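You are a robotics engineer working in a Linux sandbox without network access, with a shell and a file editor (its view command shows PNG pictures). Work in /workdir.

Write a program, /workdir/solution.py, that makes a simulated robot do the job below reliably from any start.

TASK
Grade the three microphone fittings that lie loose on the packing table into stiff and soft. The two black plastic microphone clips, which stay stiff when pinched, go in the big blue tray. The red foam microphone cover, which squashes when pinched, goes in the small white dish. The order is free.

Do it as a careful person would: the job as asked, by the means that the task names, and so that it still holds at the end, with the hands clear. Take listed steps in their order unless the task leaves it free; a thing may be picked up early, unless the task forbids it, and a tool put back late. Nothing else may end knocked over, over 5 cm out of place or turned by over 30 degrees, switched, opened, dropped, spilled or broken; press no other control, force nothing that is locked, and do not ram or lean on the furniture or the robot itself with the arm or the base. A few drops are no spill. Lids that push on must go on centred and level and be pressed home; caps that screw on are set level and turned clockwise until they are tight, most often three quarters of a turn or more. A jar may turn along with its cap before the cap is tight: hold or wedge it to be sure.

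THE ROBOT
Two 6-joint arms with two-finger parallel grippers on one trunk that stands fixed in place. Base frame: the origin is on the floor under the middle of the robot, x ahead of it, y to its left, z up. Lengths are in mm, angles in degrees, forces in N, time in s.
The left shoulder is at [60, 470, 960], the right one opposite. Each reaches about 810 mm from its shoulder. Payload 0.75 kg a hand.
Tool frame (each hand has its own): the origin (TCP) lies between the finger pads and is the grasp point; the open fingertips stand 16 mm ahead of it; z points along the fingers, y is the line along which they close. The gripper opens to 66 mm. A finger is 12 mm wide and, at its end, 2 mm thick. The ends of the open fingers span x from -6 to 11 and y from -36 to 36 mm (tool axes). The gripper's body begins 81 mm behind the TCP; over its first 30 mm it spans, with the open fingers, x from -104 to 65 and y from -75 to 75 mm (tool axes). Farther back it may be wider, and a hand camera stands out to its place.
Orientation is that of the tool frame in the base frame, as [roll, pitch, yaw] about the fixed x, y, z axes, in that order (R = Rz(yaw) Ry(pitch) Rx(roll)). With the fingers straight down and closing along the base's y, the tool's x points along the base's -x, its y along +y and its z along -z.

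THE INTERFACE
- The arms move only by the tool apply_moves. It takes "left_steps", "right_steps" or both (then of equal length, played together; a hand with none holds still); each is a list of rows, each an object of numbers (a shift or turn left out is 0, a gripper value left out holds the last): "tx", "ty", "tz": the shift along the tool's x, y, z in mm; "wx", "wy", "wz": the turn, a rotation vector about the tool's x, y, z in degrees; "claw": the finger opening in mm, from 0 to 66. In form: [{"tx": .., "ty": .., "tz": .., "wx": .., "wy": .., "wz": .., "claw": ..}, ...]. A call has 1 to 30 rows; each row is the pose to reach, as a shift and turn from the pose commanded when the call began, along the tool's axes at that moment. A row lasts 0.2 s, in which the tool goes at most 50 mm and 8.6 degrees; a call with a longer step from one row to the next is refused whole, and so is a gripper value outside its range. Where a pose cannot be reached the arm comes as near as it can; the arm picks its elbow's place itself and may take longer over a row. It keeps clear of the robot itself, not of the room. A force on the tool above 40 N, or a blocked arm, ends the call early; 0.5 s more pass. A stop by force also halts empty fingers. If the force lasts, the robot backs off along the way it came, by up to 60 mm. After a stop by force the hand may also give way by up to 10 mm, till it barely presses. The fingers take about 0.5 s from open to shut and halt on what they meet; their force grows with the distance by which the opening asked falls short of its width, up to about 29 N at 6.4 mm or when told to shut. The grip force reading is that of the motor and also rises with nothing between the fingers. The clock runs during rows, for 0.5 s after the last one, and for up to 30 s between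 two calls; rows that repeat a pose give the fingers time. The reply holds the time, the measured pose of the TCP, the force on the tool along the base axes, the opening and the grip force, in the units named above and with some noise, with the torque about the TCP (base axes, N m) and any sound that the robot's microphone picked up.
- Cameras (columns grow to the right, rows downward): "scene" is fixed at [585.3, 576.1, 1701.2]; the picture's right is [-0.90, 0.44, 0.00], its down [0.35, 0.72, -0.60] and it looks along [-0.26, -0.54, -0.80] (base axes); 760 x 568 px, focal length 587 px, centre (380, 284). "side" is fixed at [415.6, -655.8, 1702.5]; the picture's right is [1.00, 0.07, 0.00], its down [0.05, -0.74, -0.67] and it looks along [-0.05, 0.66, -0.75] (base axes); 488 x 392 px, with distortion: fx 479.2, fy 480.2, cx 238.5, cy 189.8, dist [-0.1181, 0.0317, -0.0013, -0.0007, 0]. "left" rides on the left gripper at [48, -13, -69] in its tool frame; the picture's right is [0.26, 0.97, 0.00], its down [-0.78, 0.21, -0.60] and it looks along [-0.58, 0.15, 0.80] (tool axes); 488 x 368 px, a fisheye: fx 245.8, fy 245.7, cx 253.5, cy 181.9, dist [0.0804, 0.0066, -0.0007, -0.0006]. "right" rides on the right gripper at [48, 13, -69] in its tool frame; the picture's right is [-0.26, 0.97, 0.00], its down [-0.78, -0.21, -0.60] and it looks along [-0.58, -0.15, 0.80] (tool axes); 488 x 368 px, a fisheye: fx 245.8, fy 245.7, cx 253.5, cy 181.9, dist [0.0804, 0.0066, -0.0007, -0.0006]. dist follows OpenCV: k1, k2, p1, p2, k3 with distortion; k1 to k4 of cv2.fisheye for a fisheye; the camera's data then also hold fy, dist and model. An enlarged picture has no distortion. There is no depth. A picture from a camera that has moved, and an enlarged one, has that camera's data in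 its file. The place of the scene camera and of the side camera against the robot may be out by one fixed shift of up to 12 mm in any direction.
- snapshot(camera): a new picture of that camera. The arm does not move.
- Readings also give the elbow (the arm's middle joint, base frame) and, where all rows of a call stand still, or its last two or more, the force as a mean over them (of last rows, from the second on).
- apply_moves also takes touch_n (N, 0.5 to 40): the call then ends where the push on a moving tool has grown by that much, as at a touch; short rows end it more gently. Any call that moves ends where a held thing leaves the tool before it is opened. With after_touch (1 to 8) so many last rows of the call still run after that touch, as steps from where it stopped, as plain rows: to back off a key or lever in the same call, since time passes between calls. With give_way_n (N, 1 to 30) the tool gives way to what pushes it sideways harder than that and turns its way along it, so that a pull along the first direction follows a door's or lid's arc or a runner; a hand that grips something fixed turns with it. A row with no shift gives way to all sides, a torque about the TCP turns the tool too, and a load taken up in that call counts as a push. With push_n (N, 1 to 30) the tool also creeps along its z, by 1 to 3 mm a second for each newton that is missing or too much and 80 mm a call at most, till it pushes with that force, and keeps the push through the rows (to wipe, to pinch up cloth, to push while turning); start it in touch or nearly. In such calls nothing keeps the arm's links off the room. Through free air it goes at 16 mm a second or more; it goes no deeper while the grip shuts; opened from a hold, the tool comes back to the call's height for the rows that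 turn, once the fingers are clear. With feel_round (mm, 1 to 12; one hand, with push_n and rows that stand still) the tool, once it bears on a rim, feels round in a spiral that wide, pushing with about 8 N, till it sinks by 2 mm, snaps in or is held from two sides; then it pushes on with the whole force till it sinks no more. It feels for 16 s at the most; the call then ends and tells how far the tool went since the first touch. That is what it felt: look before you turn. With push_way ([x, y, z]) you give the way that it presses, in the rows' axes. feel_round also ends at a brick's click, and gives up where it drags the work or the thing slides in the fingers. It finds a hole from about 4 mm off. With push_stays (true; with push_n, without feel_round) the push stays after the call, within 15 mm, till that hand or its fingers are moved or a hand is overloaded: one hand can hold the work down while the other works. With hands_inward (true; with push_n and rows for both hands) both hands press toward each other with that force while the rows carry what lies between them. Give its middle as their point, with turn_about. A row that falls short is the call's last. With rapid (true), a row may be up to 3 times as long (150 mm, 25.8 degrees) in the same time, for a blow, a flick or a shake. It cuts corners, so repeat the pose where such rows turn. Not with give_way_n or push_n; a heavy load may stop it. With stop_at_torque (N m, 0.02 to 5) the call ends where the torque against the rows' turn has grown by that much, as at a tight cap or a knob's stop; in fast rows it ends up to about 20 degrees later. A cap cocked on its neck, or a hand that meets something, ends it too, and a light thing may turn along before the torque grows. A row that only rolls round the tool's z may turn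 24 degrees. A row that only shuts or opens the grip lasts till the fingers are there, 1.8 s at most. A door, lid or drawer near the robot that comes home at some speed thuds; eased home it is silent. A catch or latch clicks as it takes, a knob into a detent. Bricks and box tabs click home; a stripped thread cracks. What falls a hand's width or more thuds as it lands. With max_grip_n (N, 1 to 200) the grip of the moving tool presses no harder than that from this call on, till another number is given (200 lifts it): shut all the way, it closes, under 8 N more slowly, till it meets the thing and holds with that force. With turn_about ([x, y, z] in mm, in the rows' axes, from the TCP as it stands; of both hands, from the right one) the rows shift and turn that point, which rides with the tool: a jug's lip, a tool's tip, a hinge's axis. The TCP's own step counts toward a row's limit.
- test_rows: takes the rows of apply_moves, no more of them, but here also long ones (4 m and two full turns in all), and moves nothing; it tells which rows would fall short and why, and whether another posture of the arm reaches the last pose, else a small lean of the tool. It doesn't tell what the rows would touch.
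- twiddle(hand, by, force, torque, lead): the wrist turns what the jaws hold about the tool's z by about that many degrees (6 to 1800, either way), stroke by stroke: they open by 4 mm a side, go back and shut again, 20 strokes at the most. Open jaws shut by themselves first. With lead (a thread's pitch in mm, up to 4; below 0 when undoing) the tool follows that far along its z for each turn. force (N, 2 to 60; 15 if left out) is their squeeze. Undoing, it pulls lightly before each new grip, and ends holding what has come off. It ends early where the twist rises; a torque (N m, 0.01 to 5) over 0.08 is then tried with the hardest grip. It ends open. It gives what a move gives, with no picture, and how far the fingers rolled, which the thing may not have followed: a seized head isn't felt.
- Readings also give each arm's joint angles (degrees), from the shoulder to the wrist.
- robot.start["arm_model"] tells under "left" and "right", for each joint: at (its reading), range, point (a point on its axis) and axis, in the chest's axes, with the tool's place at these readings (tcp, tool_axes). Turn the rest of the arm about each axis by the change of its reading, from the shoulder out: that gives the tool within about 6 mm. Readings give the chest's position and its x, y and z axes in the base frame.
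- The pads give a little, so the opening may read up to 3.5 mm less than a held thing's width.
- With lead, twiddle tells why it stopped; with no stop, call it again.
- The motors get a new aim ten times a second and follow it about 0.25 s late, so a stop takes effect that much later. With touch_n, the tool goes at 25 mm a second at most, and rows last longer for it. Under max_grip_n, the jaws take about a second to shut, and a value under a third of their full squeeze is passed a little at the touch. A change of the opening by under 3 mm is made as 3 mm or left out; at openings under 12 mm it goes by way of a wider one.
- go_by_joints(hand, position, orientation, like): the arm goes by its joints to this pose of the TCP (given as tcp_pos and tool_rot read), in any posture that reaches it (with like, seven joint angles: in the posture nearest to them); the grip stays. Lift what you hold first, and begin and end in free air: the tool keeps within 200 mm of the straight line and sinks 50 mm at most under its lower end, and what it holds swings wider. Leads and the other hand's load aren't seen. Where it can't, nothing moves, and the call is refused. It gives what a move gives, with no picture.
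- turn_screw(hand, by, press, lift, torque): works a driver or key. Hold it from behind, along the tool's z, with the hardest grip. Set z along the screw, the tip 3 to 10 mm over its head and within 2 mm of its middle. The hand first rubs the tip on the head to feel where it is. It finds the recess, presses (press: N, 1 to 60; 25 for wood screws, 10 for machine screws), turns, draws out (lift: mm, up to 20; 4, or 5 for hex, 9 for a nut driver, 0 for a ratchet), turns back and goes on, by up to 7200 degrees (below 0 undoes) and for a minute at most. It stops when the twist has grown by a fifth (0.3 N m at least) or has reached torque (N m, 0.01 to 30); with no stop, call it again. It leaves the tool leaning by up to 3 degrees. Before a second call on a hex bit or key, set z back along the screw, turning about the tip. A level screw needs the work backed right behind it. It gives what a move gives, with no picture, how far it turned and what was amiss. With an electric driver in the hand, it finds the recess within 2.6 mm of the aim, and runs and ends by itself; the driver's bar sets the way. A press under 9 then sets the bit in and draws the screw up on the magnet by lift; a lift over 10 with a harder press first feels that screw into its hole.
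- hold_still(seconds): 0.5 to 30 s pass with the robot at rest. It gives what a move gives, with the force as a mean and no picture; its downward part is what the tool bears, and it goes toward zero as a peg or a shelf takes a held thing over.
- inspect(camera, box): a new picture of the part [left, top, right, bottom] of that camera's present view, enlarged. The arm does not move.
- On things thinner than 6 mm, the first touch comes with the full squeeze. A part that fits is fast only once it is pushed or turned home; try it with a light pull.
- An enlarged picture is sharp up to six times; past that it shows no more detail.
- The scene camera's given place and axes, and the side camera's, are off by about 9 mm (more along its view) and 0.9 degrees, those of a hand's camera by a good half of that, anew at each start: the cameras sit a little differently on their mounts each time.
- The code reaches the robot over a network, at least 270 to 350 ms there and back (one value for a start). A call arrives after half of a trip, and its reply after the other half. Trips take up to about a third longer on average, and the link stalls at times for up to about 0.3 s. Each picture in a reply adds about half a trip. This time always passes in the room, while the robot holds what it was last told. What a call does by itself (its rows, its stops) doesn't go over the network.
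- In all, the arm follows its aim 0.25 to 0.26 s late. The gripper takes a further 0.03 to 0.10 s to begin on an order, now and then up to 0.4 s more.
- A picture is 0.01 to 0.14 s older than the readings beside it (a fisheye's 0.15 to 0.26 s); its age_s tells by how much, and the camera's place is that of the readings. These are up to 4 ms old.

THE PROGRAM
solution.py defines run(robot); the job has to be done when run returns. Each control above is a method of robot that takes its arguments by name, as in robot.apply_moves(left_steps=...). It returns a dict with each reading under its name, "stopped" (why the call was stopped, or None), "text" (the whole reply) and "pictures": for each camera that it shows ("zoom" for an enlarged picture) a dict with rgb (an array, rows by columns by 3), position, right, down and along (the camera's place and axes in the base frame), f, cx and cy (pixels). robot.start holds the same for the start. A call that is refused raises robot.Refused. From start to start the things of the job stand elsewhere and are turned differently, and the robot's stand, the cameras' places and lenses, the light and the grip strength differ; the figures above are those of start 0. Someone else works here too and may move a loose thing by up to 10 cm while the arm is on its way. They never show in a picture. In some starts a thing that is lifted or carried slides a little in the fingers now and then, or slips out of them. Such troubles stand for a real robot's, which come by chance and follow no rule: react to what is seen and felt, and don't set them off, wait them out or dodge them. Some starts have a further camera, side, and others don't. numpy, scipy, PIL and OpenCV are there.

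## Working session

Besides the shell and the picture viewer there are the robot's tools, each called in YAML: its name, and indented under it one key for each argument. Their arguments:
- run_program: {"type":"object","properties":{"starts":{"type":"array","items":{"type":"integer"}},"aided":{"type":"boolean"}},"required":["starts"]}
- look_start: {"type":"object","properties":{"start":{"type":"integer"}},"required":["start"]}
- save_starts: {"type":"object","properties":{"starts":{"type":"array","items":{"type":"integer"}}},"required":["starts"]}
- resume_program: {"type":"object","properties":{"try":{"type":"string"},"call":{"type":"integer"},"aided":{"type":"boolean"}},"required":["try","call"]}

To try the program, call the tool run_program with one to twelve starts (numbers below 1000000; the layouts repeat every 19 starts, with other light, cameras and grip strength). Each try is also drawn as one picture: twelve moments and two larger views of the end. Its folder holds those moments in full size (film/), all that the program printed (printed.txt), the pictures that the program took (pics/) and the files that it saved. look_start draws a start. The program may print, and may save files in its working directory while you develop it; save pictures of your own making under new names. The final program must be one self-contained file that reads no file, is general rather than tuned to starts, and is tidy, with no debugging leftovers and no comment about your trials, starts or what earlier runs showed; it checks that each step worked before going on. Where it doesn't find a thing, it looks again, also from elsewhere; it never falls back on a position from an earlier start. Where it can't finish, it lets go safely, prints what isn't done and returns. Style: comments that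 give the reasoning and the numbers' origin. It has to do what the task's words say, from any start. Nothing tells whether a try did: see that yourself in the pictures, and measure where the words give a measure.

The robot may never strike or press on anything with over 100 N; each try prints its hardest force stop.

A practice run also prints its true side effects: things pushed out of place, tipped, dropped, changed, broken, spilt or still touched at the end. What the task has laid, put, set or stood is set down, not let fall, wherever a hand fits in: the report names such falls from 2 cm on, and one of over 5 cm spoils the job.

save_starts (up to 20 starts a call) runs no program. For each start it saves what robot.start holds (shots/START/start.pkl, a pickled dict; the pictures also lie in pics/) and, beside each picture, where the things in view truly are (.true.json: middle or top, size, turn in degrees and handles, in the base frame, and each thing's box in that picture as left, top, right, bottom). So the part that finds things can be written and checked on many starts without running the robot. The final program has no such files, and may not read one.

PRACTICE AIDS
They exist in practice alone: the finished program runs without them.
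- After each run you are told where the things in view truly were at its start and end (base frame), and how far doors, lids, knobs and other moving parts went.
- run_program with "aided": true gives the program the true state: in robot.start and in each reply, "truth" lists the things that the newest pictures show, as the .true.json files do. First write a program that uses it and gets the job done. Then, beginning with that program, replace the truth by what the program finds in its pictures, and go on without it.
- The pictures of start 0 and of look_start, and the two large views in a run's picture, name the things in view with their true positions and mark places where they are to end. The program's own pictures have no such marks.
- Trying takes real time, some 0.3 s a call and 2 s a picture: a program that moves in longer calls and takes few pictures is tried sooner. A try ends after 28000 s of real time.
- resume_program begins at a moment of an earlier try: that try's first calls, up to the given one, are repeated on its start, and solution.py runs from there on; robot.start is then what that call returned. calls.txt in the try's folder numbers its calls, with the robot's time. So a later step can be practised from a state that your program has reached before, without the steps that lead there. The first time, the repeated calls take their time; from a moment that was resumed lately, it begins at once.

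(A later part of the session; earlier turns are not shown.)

```bash
cd /workdir; ls; ls runs; ls dev; cat dev/p1_shapes.py
```

```text
dev
pics
runs
shots
solution.py
start0
summ.py
002_start0
003_start0
005_start11
005_start2
005_start5
006_start7
007_start0
007_start7
008_start0
008_start1
008_start11
008_start16
008_start4
008_start9
all.py
build.sh
evalfix.py
evalhand.py
evalplan.py
exp_head.py
fing.py
fitdims.py
fitfing.py
fric.py
geo.py
grip.py
lay.py
mont.py
p1_shapes.py
p2_vision.py
p3_arm.py
p4_plan.py
p5_job.py
poseerr.py
replay.py
showev.py
showfit.py
t1.py
wrap.py
"""Grade three microphone fittings: the two stiff clips go in the blue tray, the soft foam cover in the white dish.

The fixed cameras tell roughly where things are. The left hand's camera, calibrated on its own fingers and on
the level tray, then measures each thing by laying its known outline on the picture. The left arm does all the
carrying, since the fittings lie on its side; it leans the tool where it would not reach otherwise.
Lengths are in mm, angles in degrees, forces in N. Poses are in the base frame unless a comment says otherwise.
"""
from collections import namedtuple
from itertools import product

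import cv2
import numpy as np
from scipy.ndimage import map_coordinates, maximum_filter
from scipy.optimize import least_squares
from scipy.spatial.transform import Rotation

TABLE = 860.0                       # height of the table top; each look corrects the hand's height against it
FLOOR = 3.0                         # thickness of the tray's and the dish's floor
UP = np.array([0.0, 0.0, 1.0])
DOWNWARD = np.diag([-1.0, 1.0, -1.0])   # the tool with its fingers straight down, closing along y


# ---------------------------------------------------------------- geometry

Pose = namedtuple("Pose", "tcp axes")


def turn(vector):
    return Rotation.from_rotvec(vector, degrees=True).as_matrix()


def turn_vector(matrix):
    return Rotation.from_matrix(matrix).as_rotvec(degrees=True)


def wrap(angle):
    return (angle + 180) % 360 - 180


def norm(v):
    return np.linalg.norm(v, axis=-1)


def unit(v):
    return v / (norm(v)[..., None] + 1e-9)


def box(x, y, z):
    return np.array(list(product(x, y, z)), float)


def barrel(profile, sides=20):
    """Corners of a round body about z, from (radius, z) pairs."""
    angles = np.arange(sides) * 2 * np.pi / sides
    return np.array([[r * np.cos(a), r * np.sin(a), z] for r, z in profile for a in angles])


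def box_distance(points, half):
    """Signed distance from a centred box."""
    beyond = np.abs(points) - half
    return norm(np.maximum(beyond, 0)) + np.minimum(beyond.max(-1), 0)


# ---------------------------------------------------------------- the things

def redness(rgb):
    return (rgb[..., 0] - rgb[..., 1]) / (rgb[..., 0] + rgb[..., 1] + 20)


def blueness(rgb):
    return (rgb[..., 2] - rgb[..., 0]) / (rgb[..., 2] + rgb[..., 0] + 20)


def lightness(rgb):
    """Low on black plastic and on the clip's brass ring, which reflect little blue; high on table, tray and foam."""
    return np.maximum(rgb[..., 2], rgb[..., 0] - rgb[..., 1])


def darkness(rgb):
    """The root makes the step from black plastic to a shadow count more than that from shadow to light."""
    return -np.sqrt(lightness(rgb) / 255)


# One way in which a thing can rest: its turn, the yaws that look different, where the pads go (own frame),
# the own axis along which they close (None: any level one) and the width there.
Rest = namedtuple("Rest", "turn yaws hold closing width")
# A kind of thing: convex parts about its middle, the colour measure that rises on it, and its ways to rest.
Kind = namedtuple("Kind", "name parts colour rests")

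# All sizes are measured in enlarged pictures of the things.
# A clip is a U of three plates, a hinge block and a round stem; its y runs from the U to the stem.
CLIP = Kind("clip", [box((13.8, 17), (-30, -7), (-19, 19)), box((-17, -13.8), (-30, -7), (-19, 19)),
                     box((-13, 13), (-8.4, -4.5), (-20, 20)), box((-6, 6), (-4.5, 8.7), (-6.7, 6.7)),
                     barrel([(10.9, 8.7), (10.9, 30)], 12)[:, [0, 2, 1]]], darkness,
            [Rest(turn([-15.2, 0, 0]), range(0, 360, 10), (0, -16, 7), (1, 0, 0), 34),       # on the U's edge
             Rest(turn([-9.2, 0, 0]) @ turn([0, 90, 0]), range(0, 360, 10), (0, 16, 0), (0, 0, 1), 22),  # on a plate
             Rest(turn([90, 0, 0]), range(0, 180, 10), (0, 17, 0), None, 22),                # stem up
             Rest(turn([-90, 0, 0]), range(0, 180, 10), (0, -15, 0), (1, 0, 0), 34)])        # stem down
# The cover is a barrel, 65 wide and 70 long, with its opening at +z.
FOAM = Kind("foam cover", [barrel([(18.2, -35), (26, -27), (29.5, -19), (31.8, -11), (32.5, -4), (32.2, 5),
                                   (31, 15), (28.3, 25), (24.6, 35)])], redness,
            [Rest(np.eye(3), [0], (0, 0, 21), None, 60),                                     # standing
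             Rest(turn([0, 90, 0]), range(0, 360, 15), (-17, 0, 0), (0, 1, 0), 58)])         # lying
TRAY = Kind("blue tray", [box((-140, 140), (-110, 110), (-25, 25))], blueness,
            [Rest(np.eye(3), range(0, 180, 5), None, None, None)])
DISH = Kind("white dish", [box((-65, 65), (-50, 50), (-7, 7))], None,
            [Rest(np.eye(3), range(0, 180, 5), None, None, None)])
WALL = 3.0                          # thickness of the tray's and the dish's walls


class Thing:
    """A thing that rests on the table at (x, y), turned by yaw. Its score tells how well it fitted a picture."""

    def __init__(self, kind, rest, x, y, yaw, score=0.0):
        self.kind, self.rest, self.yaw, self.score = kind, rest, yaw, score
        self.corners = np.vstack(kind.parts)
        self.axes = turn(yaw * UP) @ rest.turn
        self.middle = np.array([x, y, TABLE - (self.corners @ self.axes[2]).min()])

    def moved(self, dx, dy, dyaw=0.0, score=0.0):
        return Thing(self.kind, self.rest, self.middle[0] + dx, self.middle[1] + dy, self.yaw + dyaw, score)

    def to_base(self, points):
        return np.asarray(points, float) @ self.axes.T + self.middle

    def to_own(self, points):
        return (points - self.middle) @ self.axes

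    def parts(self):
        return [self.to_base(part) for part in self.kind.parts]

    def points(self):
        return self.to_base(self.corners)

    def apart(self, other):
        return norm((self.middle - other.middle)[:2])

    def inside_by(self, points):
        """For a tray or dish: how far the points lie inside its walls, seen from above."""
        return -box_distance(self.to_own(points)[..., :2], self.corners.max(0)[:2] - WALL)

    def distance(self, points):
        """How far the points are from this thing; for a tray or dish, from its walls."""
        own, half = self.to_own(points), self.corners.max(0)
        if self.kind is CLIP:
            return box_distance(own, half)
        across = norm(own[..., :2]) if self.kind is FOAM else self.inside_by(points) + WALL / 2
        radius = half[0] if self.kind is FOAM else WALL / 2
        return box_distance(np.stack([across, own[..., 2]], -1), np.array([radius, half[2]]))


# ---------------------------------------------------------------- the gripper (tool frame)

PAD = np.array([2.5, 0.0, 10.0])    # middle of the patch near the fingertips that does the holding
FULL_GAP = 66.0


def finger_pair(gap, sections):
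    """Corners of both fingers, from cross-sections (z, x span, y span beyond half the gap)."""
    finger = np.vstack([box(x, np.add(y, gap / 2), [z]) for z, x, y in sections])
    return [finger, finger * [1, -1, 1]]


def finger_tips(gap):
    """The last 40 mm of the fingers are clean wedges, measured in the hand camera's pictures."""
    return finger_pair(gap, [(16.6, (-2.4, 7.4), (0.1, 1.6)), (-24, (-17, 15.8), (4.1, 19.1))])


def finger_parts(gap):
    """The whole fingers, measured in side views: wedge, shank, and the bulge on the hand camera's side."""
    return (finger_tips(gap)
            + finger_pair(gap, [(-24, (-17, 16), (4, 19)), (-38, (-23, 19), (5, 26)), (-55, (-29, 19), (5, 27)),
                                (-80, (-22, 20), (5, 27))])
            + finger_pair(gap, [(-33, (0, 16), (4, 25)), (-41, (0, 26), (4, 27)), (-50, (0, 29), (4, 27)),
                                (-58, (0, 26), (4, 27)), (-80, (0, 21), (4, 27))]))


def gripper_points(gap):
    """Points on the gripper that can meet something: finger edges, rail, hand camera and the box opposite."""
    points = [np.linspace(part[:4], part[4:], 7).reshape(-1, 3) for part in finger_tips(gap)]
    points += [part[part[:, 2] > -60] for part in finger_parts(gap)[2:]]
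    points += [box((-20, 20), np.linspace(-76, 76, 9), [-72]), box((42, 58), (-26, -13, 0), [-69]),
               box([66], (-26, -13, 0), [-80]), box((-105, -80), (-26, 0, 26), [-96])]
    return np.vstack(points)
```

```bash
cd /workdir; cat dev/p2_vision.py
```

```text
# ---------------------------------------------------------------- cameras

# The true hand is some millimetres and up to 6 degrees off its reading. Its error is kept as three numbers: how
# much higher it is, and its tilt about x and y. The rest needs no estimate, as things are measured from the hand.
# A fitting's size in the picture tells the height; only the large tray tells the tilt.
DOUBT_BY_FITTING = (5.0, 0.1, 0.1)
DOUBT_BY_TRAY = (5.0, 2.0, 2.0)


def corrected(pose, error):
    return Pose(pose.tcp + error[0] * UP, turn([*error[1:], 0]) @ pose.axes)


class View:
    """A picture with the place and axes (right, down, along as columns) of its camera."""

    def __init__(self, picture):
        self.rgb = picture["rgb"].astype(np.float32)
        self.eye = np.array(picture["position"], float)
        self.axes = Rotation.from_matrix(np.c_[picture["right"], picture["down"], picture["along"]]).as_matrix()
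        self.focal = np.array([picture["f"], picture.get("fy", picture["f"])])
        self.centre = np.array([picture["cx"], picture["cy"]]) - 0.5    # array indices count from a pixel's middle
        self.fisheye = picture.get("model") == "fisheye"
        self.dist = picture.get("dist")
        self.clear = np.ones(self.rgb.shape[:2], np.float32)            # 1 where the picture shows the room

    def project(self, points):
        x, y, z = np.moveaxis((points - self.eye) @ self.axes, -1, 0)
        if self.fisheye:
            radius = np.hypot(x, y) + 1e-9
            angle = np.minimum(np.arctan2(radius, z), 1.7)              # the lens model folds back farther out
            scale = angle * np.polyval([*self.dist[::-1], 1], angle ** 2) / radius
            x, y = x * scale, y * scale
        else:
            x, y = x / np.maximum(z, 1), y / np.maximum(z, 1)
            if self.dist is not None:
                k1, k2, p1, p2, k3 = self.dist
                r2 = np.minimum(x * x + y * y, 1)
                gain = np.polyval([k3, k2, k1, 1], r2)
                x, y = (x * gain + 2 * p1 * x * y + p2 * (r2 + 2 * x * x),
                        y * gain + 2 * p2 * x * y + p1 * (r2 + 2 * y * y))
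        return np.stack([x, y], -1) * self.focal + self.centre

    def shows(self, thing):
        """The share of a thing's outline that lies in the clear part of the picture."""
        return float(sample(self.clear, self.project(outline(thing.parts(), self.eye, 5)[0])).mean())

    def slant(self, thing):
        """How far from straight above the thing is seen."""
        return np.degrees(np.arccos(unit(self.eye - thing.middle)[2]))

    def hide(self, parts, margin):
        """Mark what these convex parts cover, and margin pixels round it, as not clear."""
        covered = np.zeros(self.clear.shape, np.uint8)
        for part in parts:
            cv2.fillPoly(covered, [np.round(self.project(outline([part], self.eye, 3)[0])).astype(np.int32)], 1)
        self.clear[cv2.dilate(covered, disc(margin)) > 0] = 0


class HandView(View):
    """A picture of the left hand's camera, placed by the tool's reading, the mount and the hand's error."""

    # Where the camera is said to sit in the tool frame; the given camera data are the tool's reading times this.
    SAID_EYE = np.array([47.5, -12.7, -68.4])
    SAID_AXES = Rotation.from_matrix([[0.2559, -0.7757, -0.5769], [0.9667, 0.2053, 0.1528],
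                                      [0.0, -0.5968, 0.8024]]).as_matrix()
    LENS_CIRCLE = 285               # px; the picture's corners beyond it are black

    def __init__(self, picture, mount):
        """mount: the camera's true shift and turn from where it is said to sit. It starts in the tool frame."""
        super().__init__(picture)
        axes = self.axes @ self.SAID_AXES.T
        self.reading = Pose(self.eye - axes @ self.SAID_EYE, axes)
        rows, columns = np.indices(self.clear.shape)
        self.clear[np.hypot(columns - self.centre[0], rows - self.centre[1]) > self.LENS_CIRCLE] = 0
        self.mount = mount
        self.in_tool_frame()

    def place(self, tcp, axes):
        self.eye = tcp + axes @ (self.SAID_EYE + self.mount[:3])
        self.axes = axes @ turn(self.mount[3:]) @ self.SAID_AXES

    def in_tool_frame(self):
        self.place(np.zeros(3), np.eye(3))

    def in_base_frame(self, error):
        self.place(*corrected(self.reading, error))


def disc(radius):
    return cv2.getStructuringElement(cv2.MORPH_ELLIPSE, (2 * int(radius) + 1,) * 2)


def sample(image, pixels, outside=0.0):
    return map_coordinates(image, [pixels[..., 1], pixels[..., 0]], order=1, cval=outside)


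def ramp(value, low, high):
    return np.clip((value - low) / (high - low), 0, 1)


# ---------------------------------------------------------------- finding things

class Sheet:
    """A view laid out on a level plane, so that a thing has about its true size wherever it is."""

    def __init__(self, view, height, step, near=None):
        """It spans the table as far as the left arm reaches, or 20 cm round where a thing was."""
        self.view, self.height, self.step = view, height, step
        self.low, high = ((240, -420), (780, 600)) if near is None else near.middle[:2] + [[-200], [200]]
        x, y = np.meshgrid(*[np.arange(a, b, step) for a, b in zip(self.low, high)])
        pixels = view.project(np.stack([x, y, np.full_like(x, height)], -1)).astype(np.float32)
        self.rgb = cv2.remap(view.rgb, pixels, None, cv2.INTER_LINEAR, borderMode=cv2.BORDER_REPLICATE)
        self.clear = cv2.remap(view.clear, pixels, None, cv2.INTER_LINEAR)

    def to_base(self, cell):
        return self.low + self.step * np.asarray(cell, float)

    def to_cells(self, points):
        """Where the lines of sight through these points cross the sheet."""
        eye = self.view.eye
        crossing = eye + (points - eye) * (self.height - eye[2]) / (points[..., 2:] - eye[2])
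        return (crossing[..., :2] - self.low) / self.step

    def evidence(self, kind):
        """+1 where the colour is that of the kind, -1 where it is not, 0 where nothing is seen.

        Foam reads 0.5 and more in redness, the tray 0.25 (in a glint) and more in blueness, the table under
        0.15 in both. A clip is under 0.4 as light as the ground round it, even in the gripper's shadow; that
        ground is what is left when all dark patches narrower than 60 mm are filled in.
        """
        red, blue = redness(self.rgb), blueness(self.rgb)
        if kind is CLIP:
            light = cv2.convertScaleAbs(lightness(self.rgb))
            ground = cv2.morphologyEx(light, cv2.MORPH_CLOSE, disc(30 / self.step))
            like = ramp(light / (ground + 1.0), 0.62, 0.38) * ramp(np.maximum(red, blue), 0.4, 0.26)
        else:
            like = ramp(red, 0.22, 0.38) if kind is FOAM else ramp(blue, 0.1, 0.22)
        return ((2 * like - 1) * self.clear).astype(np.float32)

    def match(self, evidence, thing, reach, band):
        """Slide the thing's silhouette by up to reach; it scores 1 if it is all its colour and a band round it none."""
        outlines = [cv2.convexHull(self.to_cells(part).astype(np.float32))[:, 0] for part in thing.parts()]
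        border, slide = int(band / self.step) + 1, int(reach / self.step)
        corner = np.floor(np.vstack(outlines).min(0)).astype(int) - border
        size = np.ceil(np.vstack(outlines).max(0)).astype(int) + border + 1 - corner
        inside = np.zeros(size[::-1], np.uint8)
        for polygon in outlines:
            cv2.fillConvexPoly(inside, np.round((polygon - corner) * 16).astype(np.int32), 255, cv2.LINE_AA, 4)
        inside = (inside > 200).astype(np.uint8)
        around = cv2.dilate(inside, disc(border - 1)) - inside
        weights = (inside / inside.sum() - around / around.sum()).astype(np.float32) / 2
        shift = np.c_[np.eye(2), slide - corner]
        patch = cv2.warpAffine(evidence, shift, tuple(size + 2 * slide), flags=cv2.INTER_NEAREST)
        _, score, _, cell = cv2.minMaxLoc(cv2.matchTemplate(patch, weights, cv2.TM_CCORR))
        return thing.moved(*(np.array(cell) - slide) * self.step, score=score)


def find_fittings(view, kind, error=None):
    """Things of this kind in the view, the best first; error is the hand's, for a hand view.

    Each blob of the right colour and size is tried with the silhouette of every rest and yaw. The likeliest few
    are then laid on the picture's edges; the score is the mean of both fits.
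    """
    size = np.vstack(kind.parts).max(0).mean()      # about the radius of the blob it makes
    sheet = Sheet(view, TABLE + size, 1.25)
    evidence = sheet.evidence(kind)
    blobs = (cv2.GaussianBlur(evidence, (0, 0), 0.5 * size / sheet.step)
             - cv2.GaussianBlur(evidence, (0, 0), 1.3 * size / sheet.step))
    peaks = np.argwhere((blobs == maximum_filter(blobs, int(2 * size / sheet.step))) & (blobs > 0.25))
    found = []
    for row, column in sorted(peaks, key=lambda cell: -blobs[tuple(cell)])[:8]:
        x, y = sheet.to_base((column, row))
        tries = [sheet.match(evidence, Thing(kind, rest, x, y, yaw), 20, 5) for rest in kind.rests for yaw in rest.yaws]
        likely = distinct([thing for thing in tries if thing.score > 0.45],
                          lambda a, b: a.rest is b.rest and abs(wrap(a.yaw - b.yaw)) < 60)
        for thing in likely[:4]:
            fitted, _ = measure(view, thing, error, DOUBT_BY_FITTING)
            unusual = 0.06 * (thing.rest is not kind.rests[0])      # a shadow in a clip's U can mimic another rest
            found.append(fitted.moved(0, 0, score=(thing.score + fitted.score) / 2 - unusual))
    return distinct([thing for thing in found if thing.score > 0.5], lambda a, b: a.apart(b) < 1.3 * size)


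def distinct(things, alike):
    """The things, best first, without those that are like a better one."""
    kept = []
    for thing in sorted(things, key=lambda thing: -thing.score):
        if not any(alike(thing, other) for other in kept):
            kept.append(thing)
    return kept


def find_tray(view, near=None):
    """The tray: the largest blue patch, or the best match within 13 cm and 20 degrees of where it was."""
    sheet = Sheet(view, TABLE + 25, 4.0)
    evidence = sheet.evidence(TRAY)
    if near is None:
        _, _, _, cell = cv2.minMaxLoc(cv2.GaussianBlur(evidence, (0, 0), 60 / sheet.step))
        guesses = [Thing(TRAY, TRAY.rests[0], *sheet.to_base(cell), yaw) for yaw in TRAY.rests[0].yaws]
    else:
        guesses = [near.moved(0, 0, yaw) for yaw in range(-20, 21, 4)]
    tray = max((sheet.match(evidence, guess, 130, 16) for guess in guesses), key=lambda thing: thing.score)
    return tray if tray.score > 0.3 else None


def find_dish(view, near=None):
    """The dish: a bright, plain floor inside a rim that shows as a bright line on all four sides.

    Its colour is no help, as the table can be just as white in strong light. What foam or fingers hide of it
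    does not count, up to half of each side.
    """
    sheet = Sheet(view, TABLE + 14, 1.5, near)
    light = cv2.GaussianBlur(sheet.rgb.min(-1), (0, 0), 0.6)
    light /= np.percentile(light, 75) + 1                   # the bare table, which fills most of the sheet
    seen = cv2.erode(sheet.clear * (redness(sheet.rgb) < 0.25), disc(2))
    pale = cv2.erode(ramp(light, 0.35, 0.6), disc(1)) * seen
    long, short = (np.vstack(DISH.parts).max(0)[:2] - WALL / 2) / sheet.step
    span = int(np.hypot(*light.shape))
    best = None
    for yaw in DISH.rests[0].yaws:
        spin = cv2.getRotationMatrix2D((light.shape[1] / 2, light.shape[0] / 2), yaw, 1)
        spin[:, 2] += (span - np.array(light.shape[::-1])) / 2
        image, counts, usable = (cv2.warpAffine(layer, spin, (span, span)) for layer in (light, seen, pale))

        def mean(layer, size):
            return cv2.blur(layer, size) / np.maximum(cv2.blur(counts, size), 0.5)

        sides, lines = [], 0
        for axis, offset, length in ((1, long, short), (0, short, long)):
            ridge = 2 * image - np.roll(image, 2, axis) - np.roll(image, -2, axis)
            line = ramp(ridge, 0.02, 0.2) * usable
            along = mean(line, (2, int(1.8 * length)) if axis else (int(1.8 * length), 2))
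            sides += [np.roll(along, int(round(way * offset)), axis) for way in (-1, 1)]
            lines = lines + line
        floor = mean(usable * (1 - np.minimum(3 * lines, 1)), (int(1.7 * long), int(1.6 * short)))
        _, score, _, cell = cv2.minMaxLoc(np.sqrt(np.sqrt(np.abs(np.prod(sides, axis=0)))) * floor)
        if best is None or score > best.score:
            x, y = sheet.to_base(cv2.invertAffineTransform(spin) @ [cell[0] - 0.5, cell[1] - 0.5, 1])
            best = Thing(DISH, DISH.rests[0], x, y, yaw, score=score)
    return best if best.score > 0.2 else None


# ---------------------------------------------------------------- measuring things

def outline(parts, eye, spacing):
    """Points along the silhouette of some convex parts as seen from eye, and its direction at each."""
    ahead = np.vstack(parts).mean(0) - eye
    across = unit(np.cross(ahead, [0.3, 0.5, 0.8]))
    frame = np.c_[across, np.cross(unit(ahead), across), ahead / norm(ahead) ** 2]

    def flat(points):               # in mm at the parts' distance
        seen = (points - eye) @ frame
        return seen[:, :2] / seen[:, 2:]

    hulls = [part[cv2.convexHull(flat(part).astype(np.float32), returnPoints=False)[:, 0]] for part in parts]
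    points, directions = [], []
    for hull in hulls:
        edges = np.roll(hull, -1, 0) - hull
        counts = np.maximum(1, np.round(norm(edges) / spacing)).astype(int)
        edge = np.repeat(np.arange(len(hull)), counts)
        on = hull[edge] + edges[edge] * np.concatenate([(np.arange(n) + 0.5) / n for n in counts])[:, None]
        free = np.ones(len(on), bool)
        for other in hulls:
            if other is not hull:   # drop what lies within another part, or within 0.7 mm of it
                corners = flat(other)
                sides, reach = unit(np.roll(corners, -1, 0) - corners), flat(on)[:, None] - corners
                free &= (sides[:, 0] * reach[..., 1] - sides[:, 1] * reach[..., 0]).min(1) < -0.7
        points.append(on[free])
        directions.append(unit(edges[edge][free]))
    return np.vstack(points), np.vstack(directions)


def pixels_and_normals(view, points, directions):
    pixels = view.project(points)
    tangents = unit(view.project(points + 0.1 * directions) - pixels)
    return pixels, np.c_[tangents[:, 1], -tangents[:, 0]]       # the normals point outward


def find_edges(view, colour, points, directions, reach):
    """Search up to reach pixels across an outline for where the colour measure drops outward.

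    Gives the pixels found, the normals, which points are in clear view, and which of those have an edge.
    """
    pixels, normals = pixels_and_normals(view, points, directions)
    offsets = np.arange(-reach - 1.5, reach + 1.6, 0.5)
    profile = sample(colour, pixels[:, None] + normals[:, None] * offsets[:, None], np.nan)
    drops, offsets = np.nan_to_num(profile[:, :-6] - profile[:, 6:]), offsets[3:-3]     # over 3 px, the blur
    best = np.argmax(drops * (1 - 0.3 * (offsets / reach) ** 2), 1)
    drop = drops[np.arange(len(best)), best]
    weights = np.maximum(drops - 0.6 * drop[:, None], 0) * (np.abs(offsets - offsets[best][:, None]) <= 3)
    found = pixels + normals * ((weights * offsets).sum(1) / (weights.sum(1) + 1e-9))[:, None]
    visible = (sample(view.clear, pixels) > 0.9) & (sample(view.clear, found) > 0.9)
    return found, normals, visible, visible & (drop > 0.09)


def fit_outline(view, parts, colour, spacing, arrange, spread, reaches):
    """Find the parameters, each within about its spread of 0, that lay a body's outline on its edges.

    arrange(parameters) places the view and gives the body's axes and middle. The search narrows through reaches.
    Returns the parameters and the share of the visible outline that ends within 1.5 px of an edge.
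    """
    scaled = np.zeros(len(spread))
    for reach in reaches:
        axes, middle = arrange(scaled * spread)
        points, directions = outline(parts, (view.eye - middle) @ axes, spacing)
        found, normals, visible, good = find_edges(view, colour, points @ axes.T + middle, directions @ axes.T, reach)

        def misses(scaled):
            axes, middle = arrange(scaled * spread)
            return ((view.project(points @ axes.T + middle) - found) * normals).sum(1)[good]

        def residuals(scaled):      # a Cauchy loss lets wrong edges (shadows, neighbours) fade out
            width, miss = max(1.0, reach / 4), misses(scaled)
            return np.r_[0.5 * np.sign(miss) * np.sqrt(np.log1p((miss / width) ** 2)), scaled]

        scaled = least_squares(residuals, scaled, method="lm", max_nfev=12 * len(spread)).x
    return scaled * spread, (np.abs(misses(scaled)) < 1.5).sum() / max(visible.sum(), 1)


def measure(view, thing, error=None, doubt=None):
    """Refine where a thing stands; for a hand view also the hand's error, each part within about its doubt.

    Returns the thing, with its score now the share of its visible outline that fits, and the error.
    """
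    def arrange(values):
        if error is not None:
            view.in_base_frame(error + values[3:])
        return turn(values[2] * UP) @ thing.axes, thing.middle + [*values[:2], 0]

    spread = np.r_[15.0, 15.0, 15.0, [] if error is None else doubt]
    spacing, reaches = (4.0, (24, 16, 10, 6, 4, 3)) if thing.kind is TRAY else (1.5, (9, 7, 5, 3, 3))
    values, share = fit_outline(view, thing.kind.parts, thing.kind.colour(view.rgb), spacing, arrange, spread, reaches)
    arrange(np.zeros(len(spread)))
    return thing.moved(*values[:3], score=share), None if error is None else error + values[3:]


def calibrate_mount(pictures):
    """The hand camera's true shift and turn on its mount, from the open fingers' outline; None if they don't fit.

    The fingers stay put in the picture while the table moves, so the brightest of several pictures shows them clean.
    The mount is off by up to about 10 mm and half a degree, enough to miss a fitting.
    """
    view = HandView({**pictures[0], "rgb": np.max([picture["rgb"] for picture in pictures], axis=0)}, np.zeros(6))
    dark, tips = darkness(view.rgb), finger_tips(FULL_GAP)
    points, directions = outline(tips, view.eye, 1.5)
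    points, directions = points[points[:, 2] > -18], directions[points[:, 2] > -18]
    _, normals = pixels_and_normals(view, points, directions)
    shifts = box(*[np.arange(-16, 17, 2)] * 3)
    pixels = view.project(points - shifts[:, None])
    contrast = (sample(dark, pixels - 3 * normals) - sample(dark, pixels + 3 * normals)).mean(1)
    rough = np.r_[shifts[contrast.argmax()], 0, 0, 0]

    def arrange(values):
        view.mount = rough + values
        view.in_tool_frame()
        return np.eye(3), np.zeros(3)

    arrange(np.zeros(6))
    view.hide(finger_parts(FULL_GAP)[2:], 8)        # where the wedges join the shanks there is no edge
    values, share = fit_outline(view, tips, dark, 0.7, arrange, np.repeat([4.0, 0.4], 3), (6, 4, 3))
    return rough + values if share > 0.7 else None
```

```bash
cd /workdir; cat dev/p3_arm.py dev/p4_plan.py
```

```text
# ---------------------------------------------------------------- the arms

SHOULDER = np.array([60.0, 470.0, 960.0])   # the left one
WRIST = 200.0                       # from the TCP back to the wrist's centre, by the arm model
REACH = 597.0                       # upper arm and forearm make 606 together; this leaves the elbow a little bent
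TWIST_LIMIT = 130.0                 # the wrist rolls by 175 either way, and leaning sideways uses up some of it
FULL_SQUEEZE = 200                  # lifts the limit on the grip, which then gives its 29 N
BRISK, CARRYING, SLOW = 35.0, 20.0, 8.0     # mm in a row of 0.2 s


class Mishap(Exception):
    """A step did not work out; the job takes stock and goes on from there."""


def azimuth(point):
    return np.degrees(np.arctan2(point[1] - SHOULDER[1], point[0] - SHOULDER[0]))


def leaned(axes, point, angle):
    """The tool at a point, turned so that its fingers point that much farther away from the shoulder."""
    return turn(angle * unit(np.cross(point - SHOULDER, UP))) @ axes


def upright(point, twist=0.0):
    """Fingers straight down; without twist the wrist's roll is in its middle and the camera faces outward."""
    return turn((azimuth(point) + twist) * UP) @ DOWNWARD


def backed(pose, distance):
    return Pose(pose.tcp - distance * pose.axes[:, 2], pose.axes)


def raised(pose, height):
    return Pose(np.r_[pose.tcp[:2], max(pose.tcp[2], height)], pose.axes)


def angle_between(axes, other):
    return norm(turn_vector(axes @ other.T))


def difference(pose, other):
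    """Millimetres or degrees, whichever is more: a degree moves the gripper's near parts by about a millimetre."""
    return max(norm(pose.tcp - other.tcp), angle_between(pose.axes, other.axes))


def to_numbers(pose):
    """TCP, lean and spin. Between two such sets the wrist never rolls through its stop."""
    fingers = pose.axes[:, 2]
    lean = unit(np.cross(fingers, UP)) * np.degrees(np.arccos(np.clip(-fingers[2], -1, 1)))
    twist = turn_vector(turn(-lean) @ pose.axes @ upright(pose.tcp).T)[2]
    return np.r_[pose.tcp, lean[:2], azimuth(pose.tcp) + twist]


def from_numbers(numbers):
    return Pose(numbers[:3], turn([*numbers[3:5], 0]) @ turn(numbers[5] * UP) @ DOWNWARD)


class Arm:
    """Moves a hand between true poses, which are its readings corrected by the error that the camera has found."""

    def __init__(self, robot, side):
        self.robot, self.side, self.reply = robot, side, robot.start
        self.error = np.zeros(3)

    def reading(self):
        angles = self.reply[self.side + "_tool_rot"]
        return Pose(np.array(self.reply[self.side + "_tcp_pos"], float),
                    Rotation.from_euler("xyz", angles, degrees=True).as_matrix())

    def pose(self):
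        return corrected(self.reading(), self.error)

    def gap(self):
        return self.reply[self.side + "_finger_gap"]

    def stretch(self, pose):
        """How far the wrist is from the shoulder at this pose."""
        return norm(backed(corrected(pose, -self.error), WRIST).tcp - SHOULDER)

    def lean_needed(self, pose):
        fitting = (lean for lean in range(60) if self.stretch(Pose(pose.tcp, leaned(pose.axes, pose.tcp, lean))) <= REACH)
        return next(fitting, 60)

    def in_reach(self, pose):
        return Pose(pose.tcp, leaned(pose.axes, pose.tcp, self.lean_needed(pose)))

    def play(self, rows, **options):
        self.reply = self.robot.apply_moves(**{self.side + "_steps": rows}, **options)
        if self.reply["stopped"]:
            raise Mishap(f"the {self.side} hand was stopped: {self.reply['stopped']}")

    def open(self, gap):
        self.play([{"claw": float(gap)}] * 2, max_grip_n=FULL_SQUEEZE)

    def shut(self, force):
        self.play([{"claw": 0.0}] * 2, max_grip_n=force)

    def glide(self, goal, step):
        """Command the change from the present reading to the goal, along a straight line."""
        start, end = to_numbers(self.reading()), to_numbers(corrected(goal, -self.error))
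        change = np.abs(end - start)
        count = max(norm(change[:3]) / step, (norm(change[3:5]) + change[5]) / 7)     # a row may turn by 8.6
        path = [from_numbers(numbers) for numbers in np.linspace(start, end, int(count) + 2)]
        for first in range(0, len(path) - 1, 20):       # 20 rows keep a call's turn under half a circle
            origin = path[first]
            changes = [np.r_[(pose.tcp - origin.tcp) @ origin.axes, turn_vector(origin.axes.T @ pose.axes)]
                       for pose in path[first + 1:first + 21]]
            self.play([dict(zip(("tx", "ty", "tz", "wx", "wy", "wz"), row.tolist())) for row in changes])

    def go(self, goal, step, within, tries=6):
        """Go to a pose. Friction leaves the hand up to 3 cm short where a joint reverses, so the rest is made up."""
        for _ in range(tries):
            self.glide(goal, step)
            if norm(self.pose().tcp - goal.tcp) < within:
                return True
        return False


# ---------------------------------------------------------------- planning

PLAY = 8.0                          # on each side between a thing and the fingers that come to take it
LET_GO = 5.0                        # and between it and the fingers that have let it go
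ROOM = 12.0                         # wished for between the gripper or its load and anything else
TIP_ROOM = 4.0                      # between the fingertips and what a thing rests on

# square: the tool's axes without roll. As the pads shut they square a thing up, so it rides in the hand as it lay
# in these axes; load and middle are its corners and middle then, in the tool frame.
Grasp = namedtuple("Grasp", "thing pose gap release_gap square load middle")
Release = namedtuple("Release", "pose thing")


def room_left(points, obstacles):
    """The least distance from the obstacles, for each set of points."""
    distances = [obstacle.distance(points).min(-1) for obstacle in obstacles]
    return np.min(distances + [np.full(points.shape[:-2], ROOM)], axis=0)


def plan_grasp(arm, thing, obstacles, lean):
    """The best way to take a thing, or None. With the tool pitched by lean it can be set down level.

    The costs are in degrees of roll, which tips the thing as the fingers shut and is used only to reach far ones.
    """
    hold = thing.to_base(thing.rest.hold)
    gap, release_gap = (min(thing.rest.width + 2 * play, FULL_GAP) for play in (PLAY, LET_GO))
    if thing.rest.closing is None:
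        twists = np.arange(-90, 91, 15)
    else:
        x, y, _ = thing.axes @ thing.rest.closing
        twists = wrap(np.degrees(np.arctan2(y, x)) - azimuth(hold) + np.array([-90, 90]))
    body, present = gripper_points(gap), arm.pose().axes
    best, least = None, np.inf
    for twist, pitch, roll in product(twists[np.abs(twists) < TWIST_LIMIT], range(-20, 45, 4), range(-30, 31, 3)):
        square = upright(hold, twist) @ turn([0, -pitch, 0])
        axes = square @ turn([roll, 0, 0])
        points = hold + (body - PAD) @ axes.T
        rise = max(0, TABLE + TIP_ROOM - points[:, 2].min())
        pose = Pose(hold - axes @ PAD + rise * UP, axes)
        cost = (abs(roll) + 0.3 * abs(pitch - lean) + 2 * rise + 0.03 * abs(twist)
                + 0.05 * angle_between(axes, present))       # a plan is not changed for a trifle
        if cost < least and arm.stretch(pose) <= REACH:
            room = room_left(points + rise * UP, obstacles)
            cost += 0.4 * (ROOM - room) ** 2
            if cost < least and room > 0:
                held = (np.vstack([thing.points(), thing.middle]) - hold) @ square + (hold - pose.tcp) @ axes
                best, least = Grasp(thing, pose, gap, release_gap, square, held[:-1], held[-1]), cost
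    return best


def plan_release(arm, grasp, home, obstacles):
    """The best way to set the held thing on the floor of its home, or None. The costs are in degrees of its tilt."""
    spots = home.to_base(box(*[np.linspace(-half, half, 61) for half in home.corners.max(0)[:2]], [0]))
    corner, body = near_part(home), gripper_points(grasp.release_gap)
    spin_now = to_numbers(Pose(grasp.pose.tcp, grasp.square))[5]
    best, least = None, np.inf
    for tilt, twist in product(range(0, 61, 4), range(-120, 121, 15)):
        spin = azimuth(corner) + twist - spin_now
        axes = leaned(turn(spin * UP) @ grasp.square, corner, tilt)
        load, gripper = grasp.load @ axes.T, body @ axes.T
        base_cost = tilt + 0.03 * abs(twist)
        if base_cost >= least or gripper[:, 2].min() < load[:, 2].min():
            continue
        tcps = spots - axes @ grasp.middle
        tcps[:, 2] = TABLE + FLOOR - load[:, 2].min()
        tcps = tcps[arm.stretch(Pose(tcps, axes)) <= REACH]
        inside = home.inside_by(tcps[:, None] + load).min(1)
        tcps, inside = tcps[inside > 0], inside[inside > 0]
        room = np.min([inside, room_left(tcps[:, None] + gripper, obstacles + [home]),
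                       room_left(tcps[:, None] + load, obstacles)], axis=0)
        costs = base_cost + 0.25 * (ROOM - room) ** 2 + 0.02 * norm((tcps + axes @ grasp.middle - corner)[:, :2])
        costs[room <= 0] = np.inf
        if len(costs) and costs.min() < least:
            tcp, least = tcps[costs.argmin()], costs.min()
            shift = tcp + axes @ grasp.middle - grasp.thing.middle
            best = Release(Pose(tcp, axes), grasp.thing.moved(*shift[:2], spin))
    return best


def near_part(home):
    """Where things go in a tray or dish: the point nearest to the shoulder that is 65 mm from its outsides."""
    limit = np.maximum(home.corners.max(0) - 65, 0)
    return home.to_base(np.clip(home.to_own(SHOULDER), -limit, limit))


def vantage(arm, point):
    """A pose from which the camera sees a point 30 cm off, as nearly from above as the arm's reach allows.

    The fingers hide what lies over 25 degrees ahead of the tool's axis and the picture ends 6 behind it,
    so the point is put at 13.
    """
    for lean in range(-6, 50, 2):
        axes = leaned(upright(point), point, lean)
        sight = axes @ turn([0, -13, 0])[:, 2]
        pose = Pose(point - 300 * sight - axes @ HandView.SAID_EYE, axes)
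        if arm.stretch(pose) <= REACH - 10:
            break
    return pose
```

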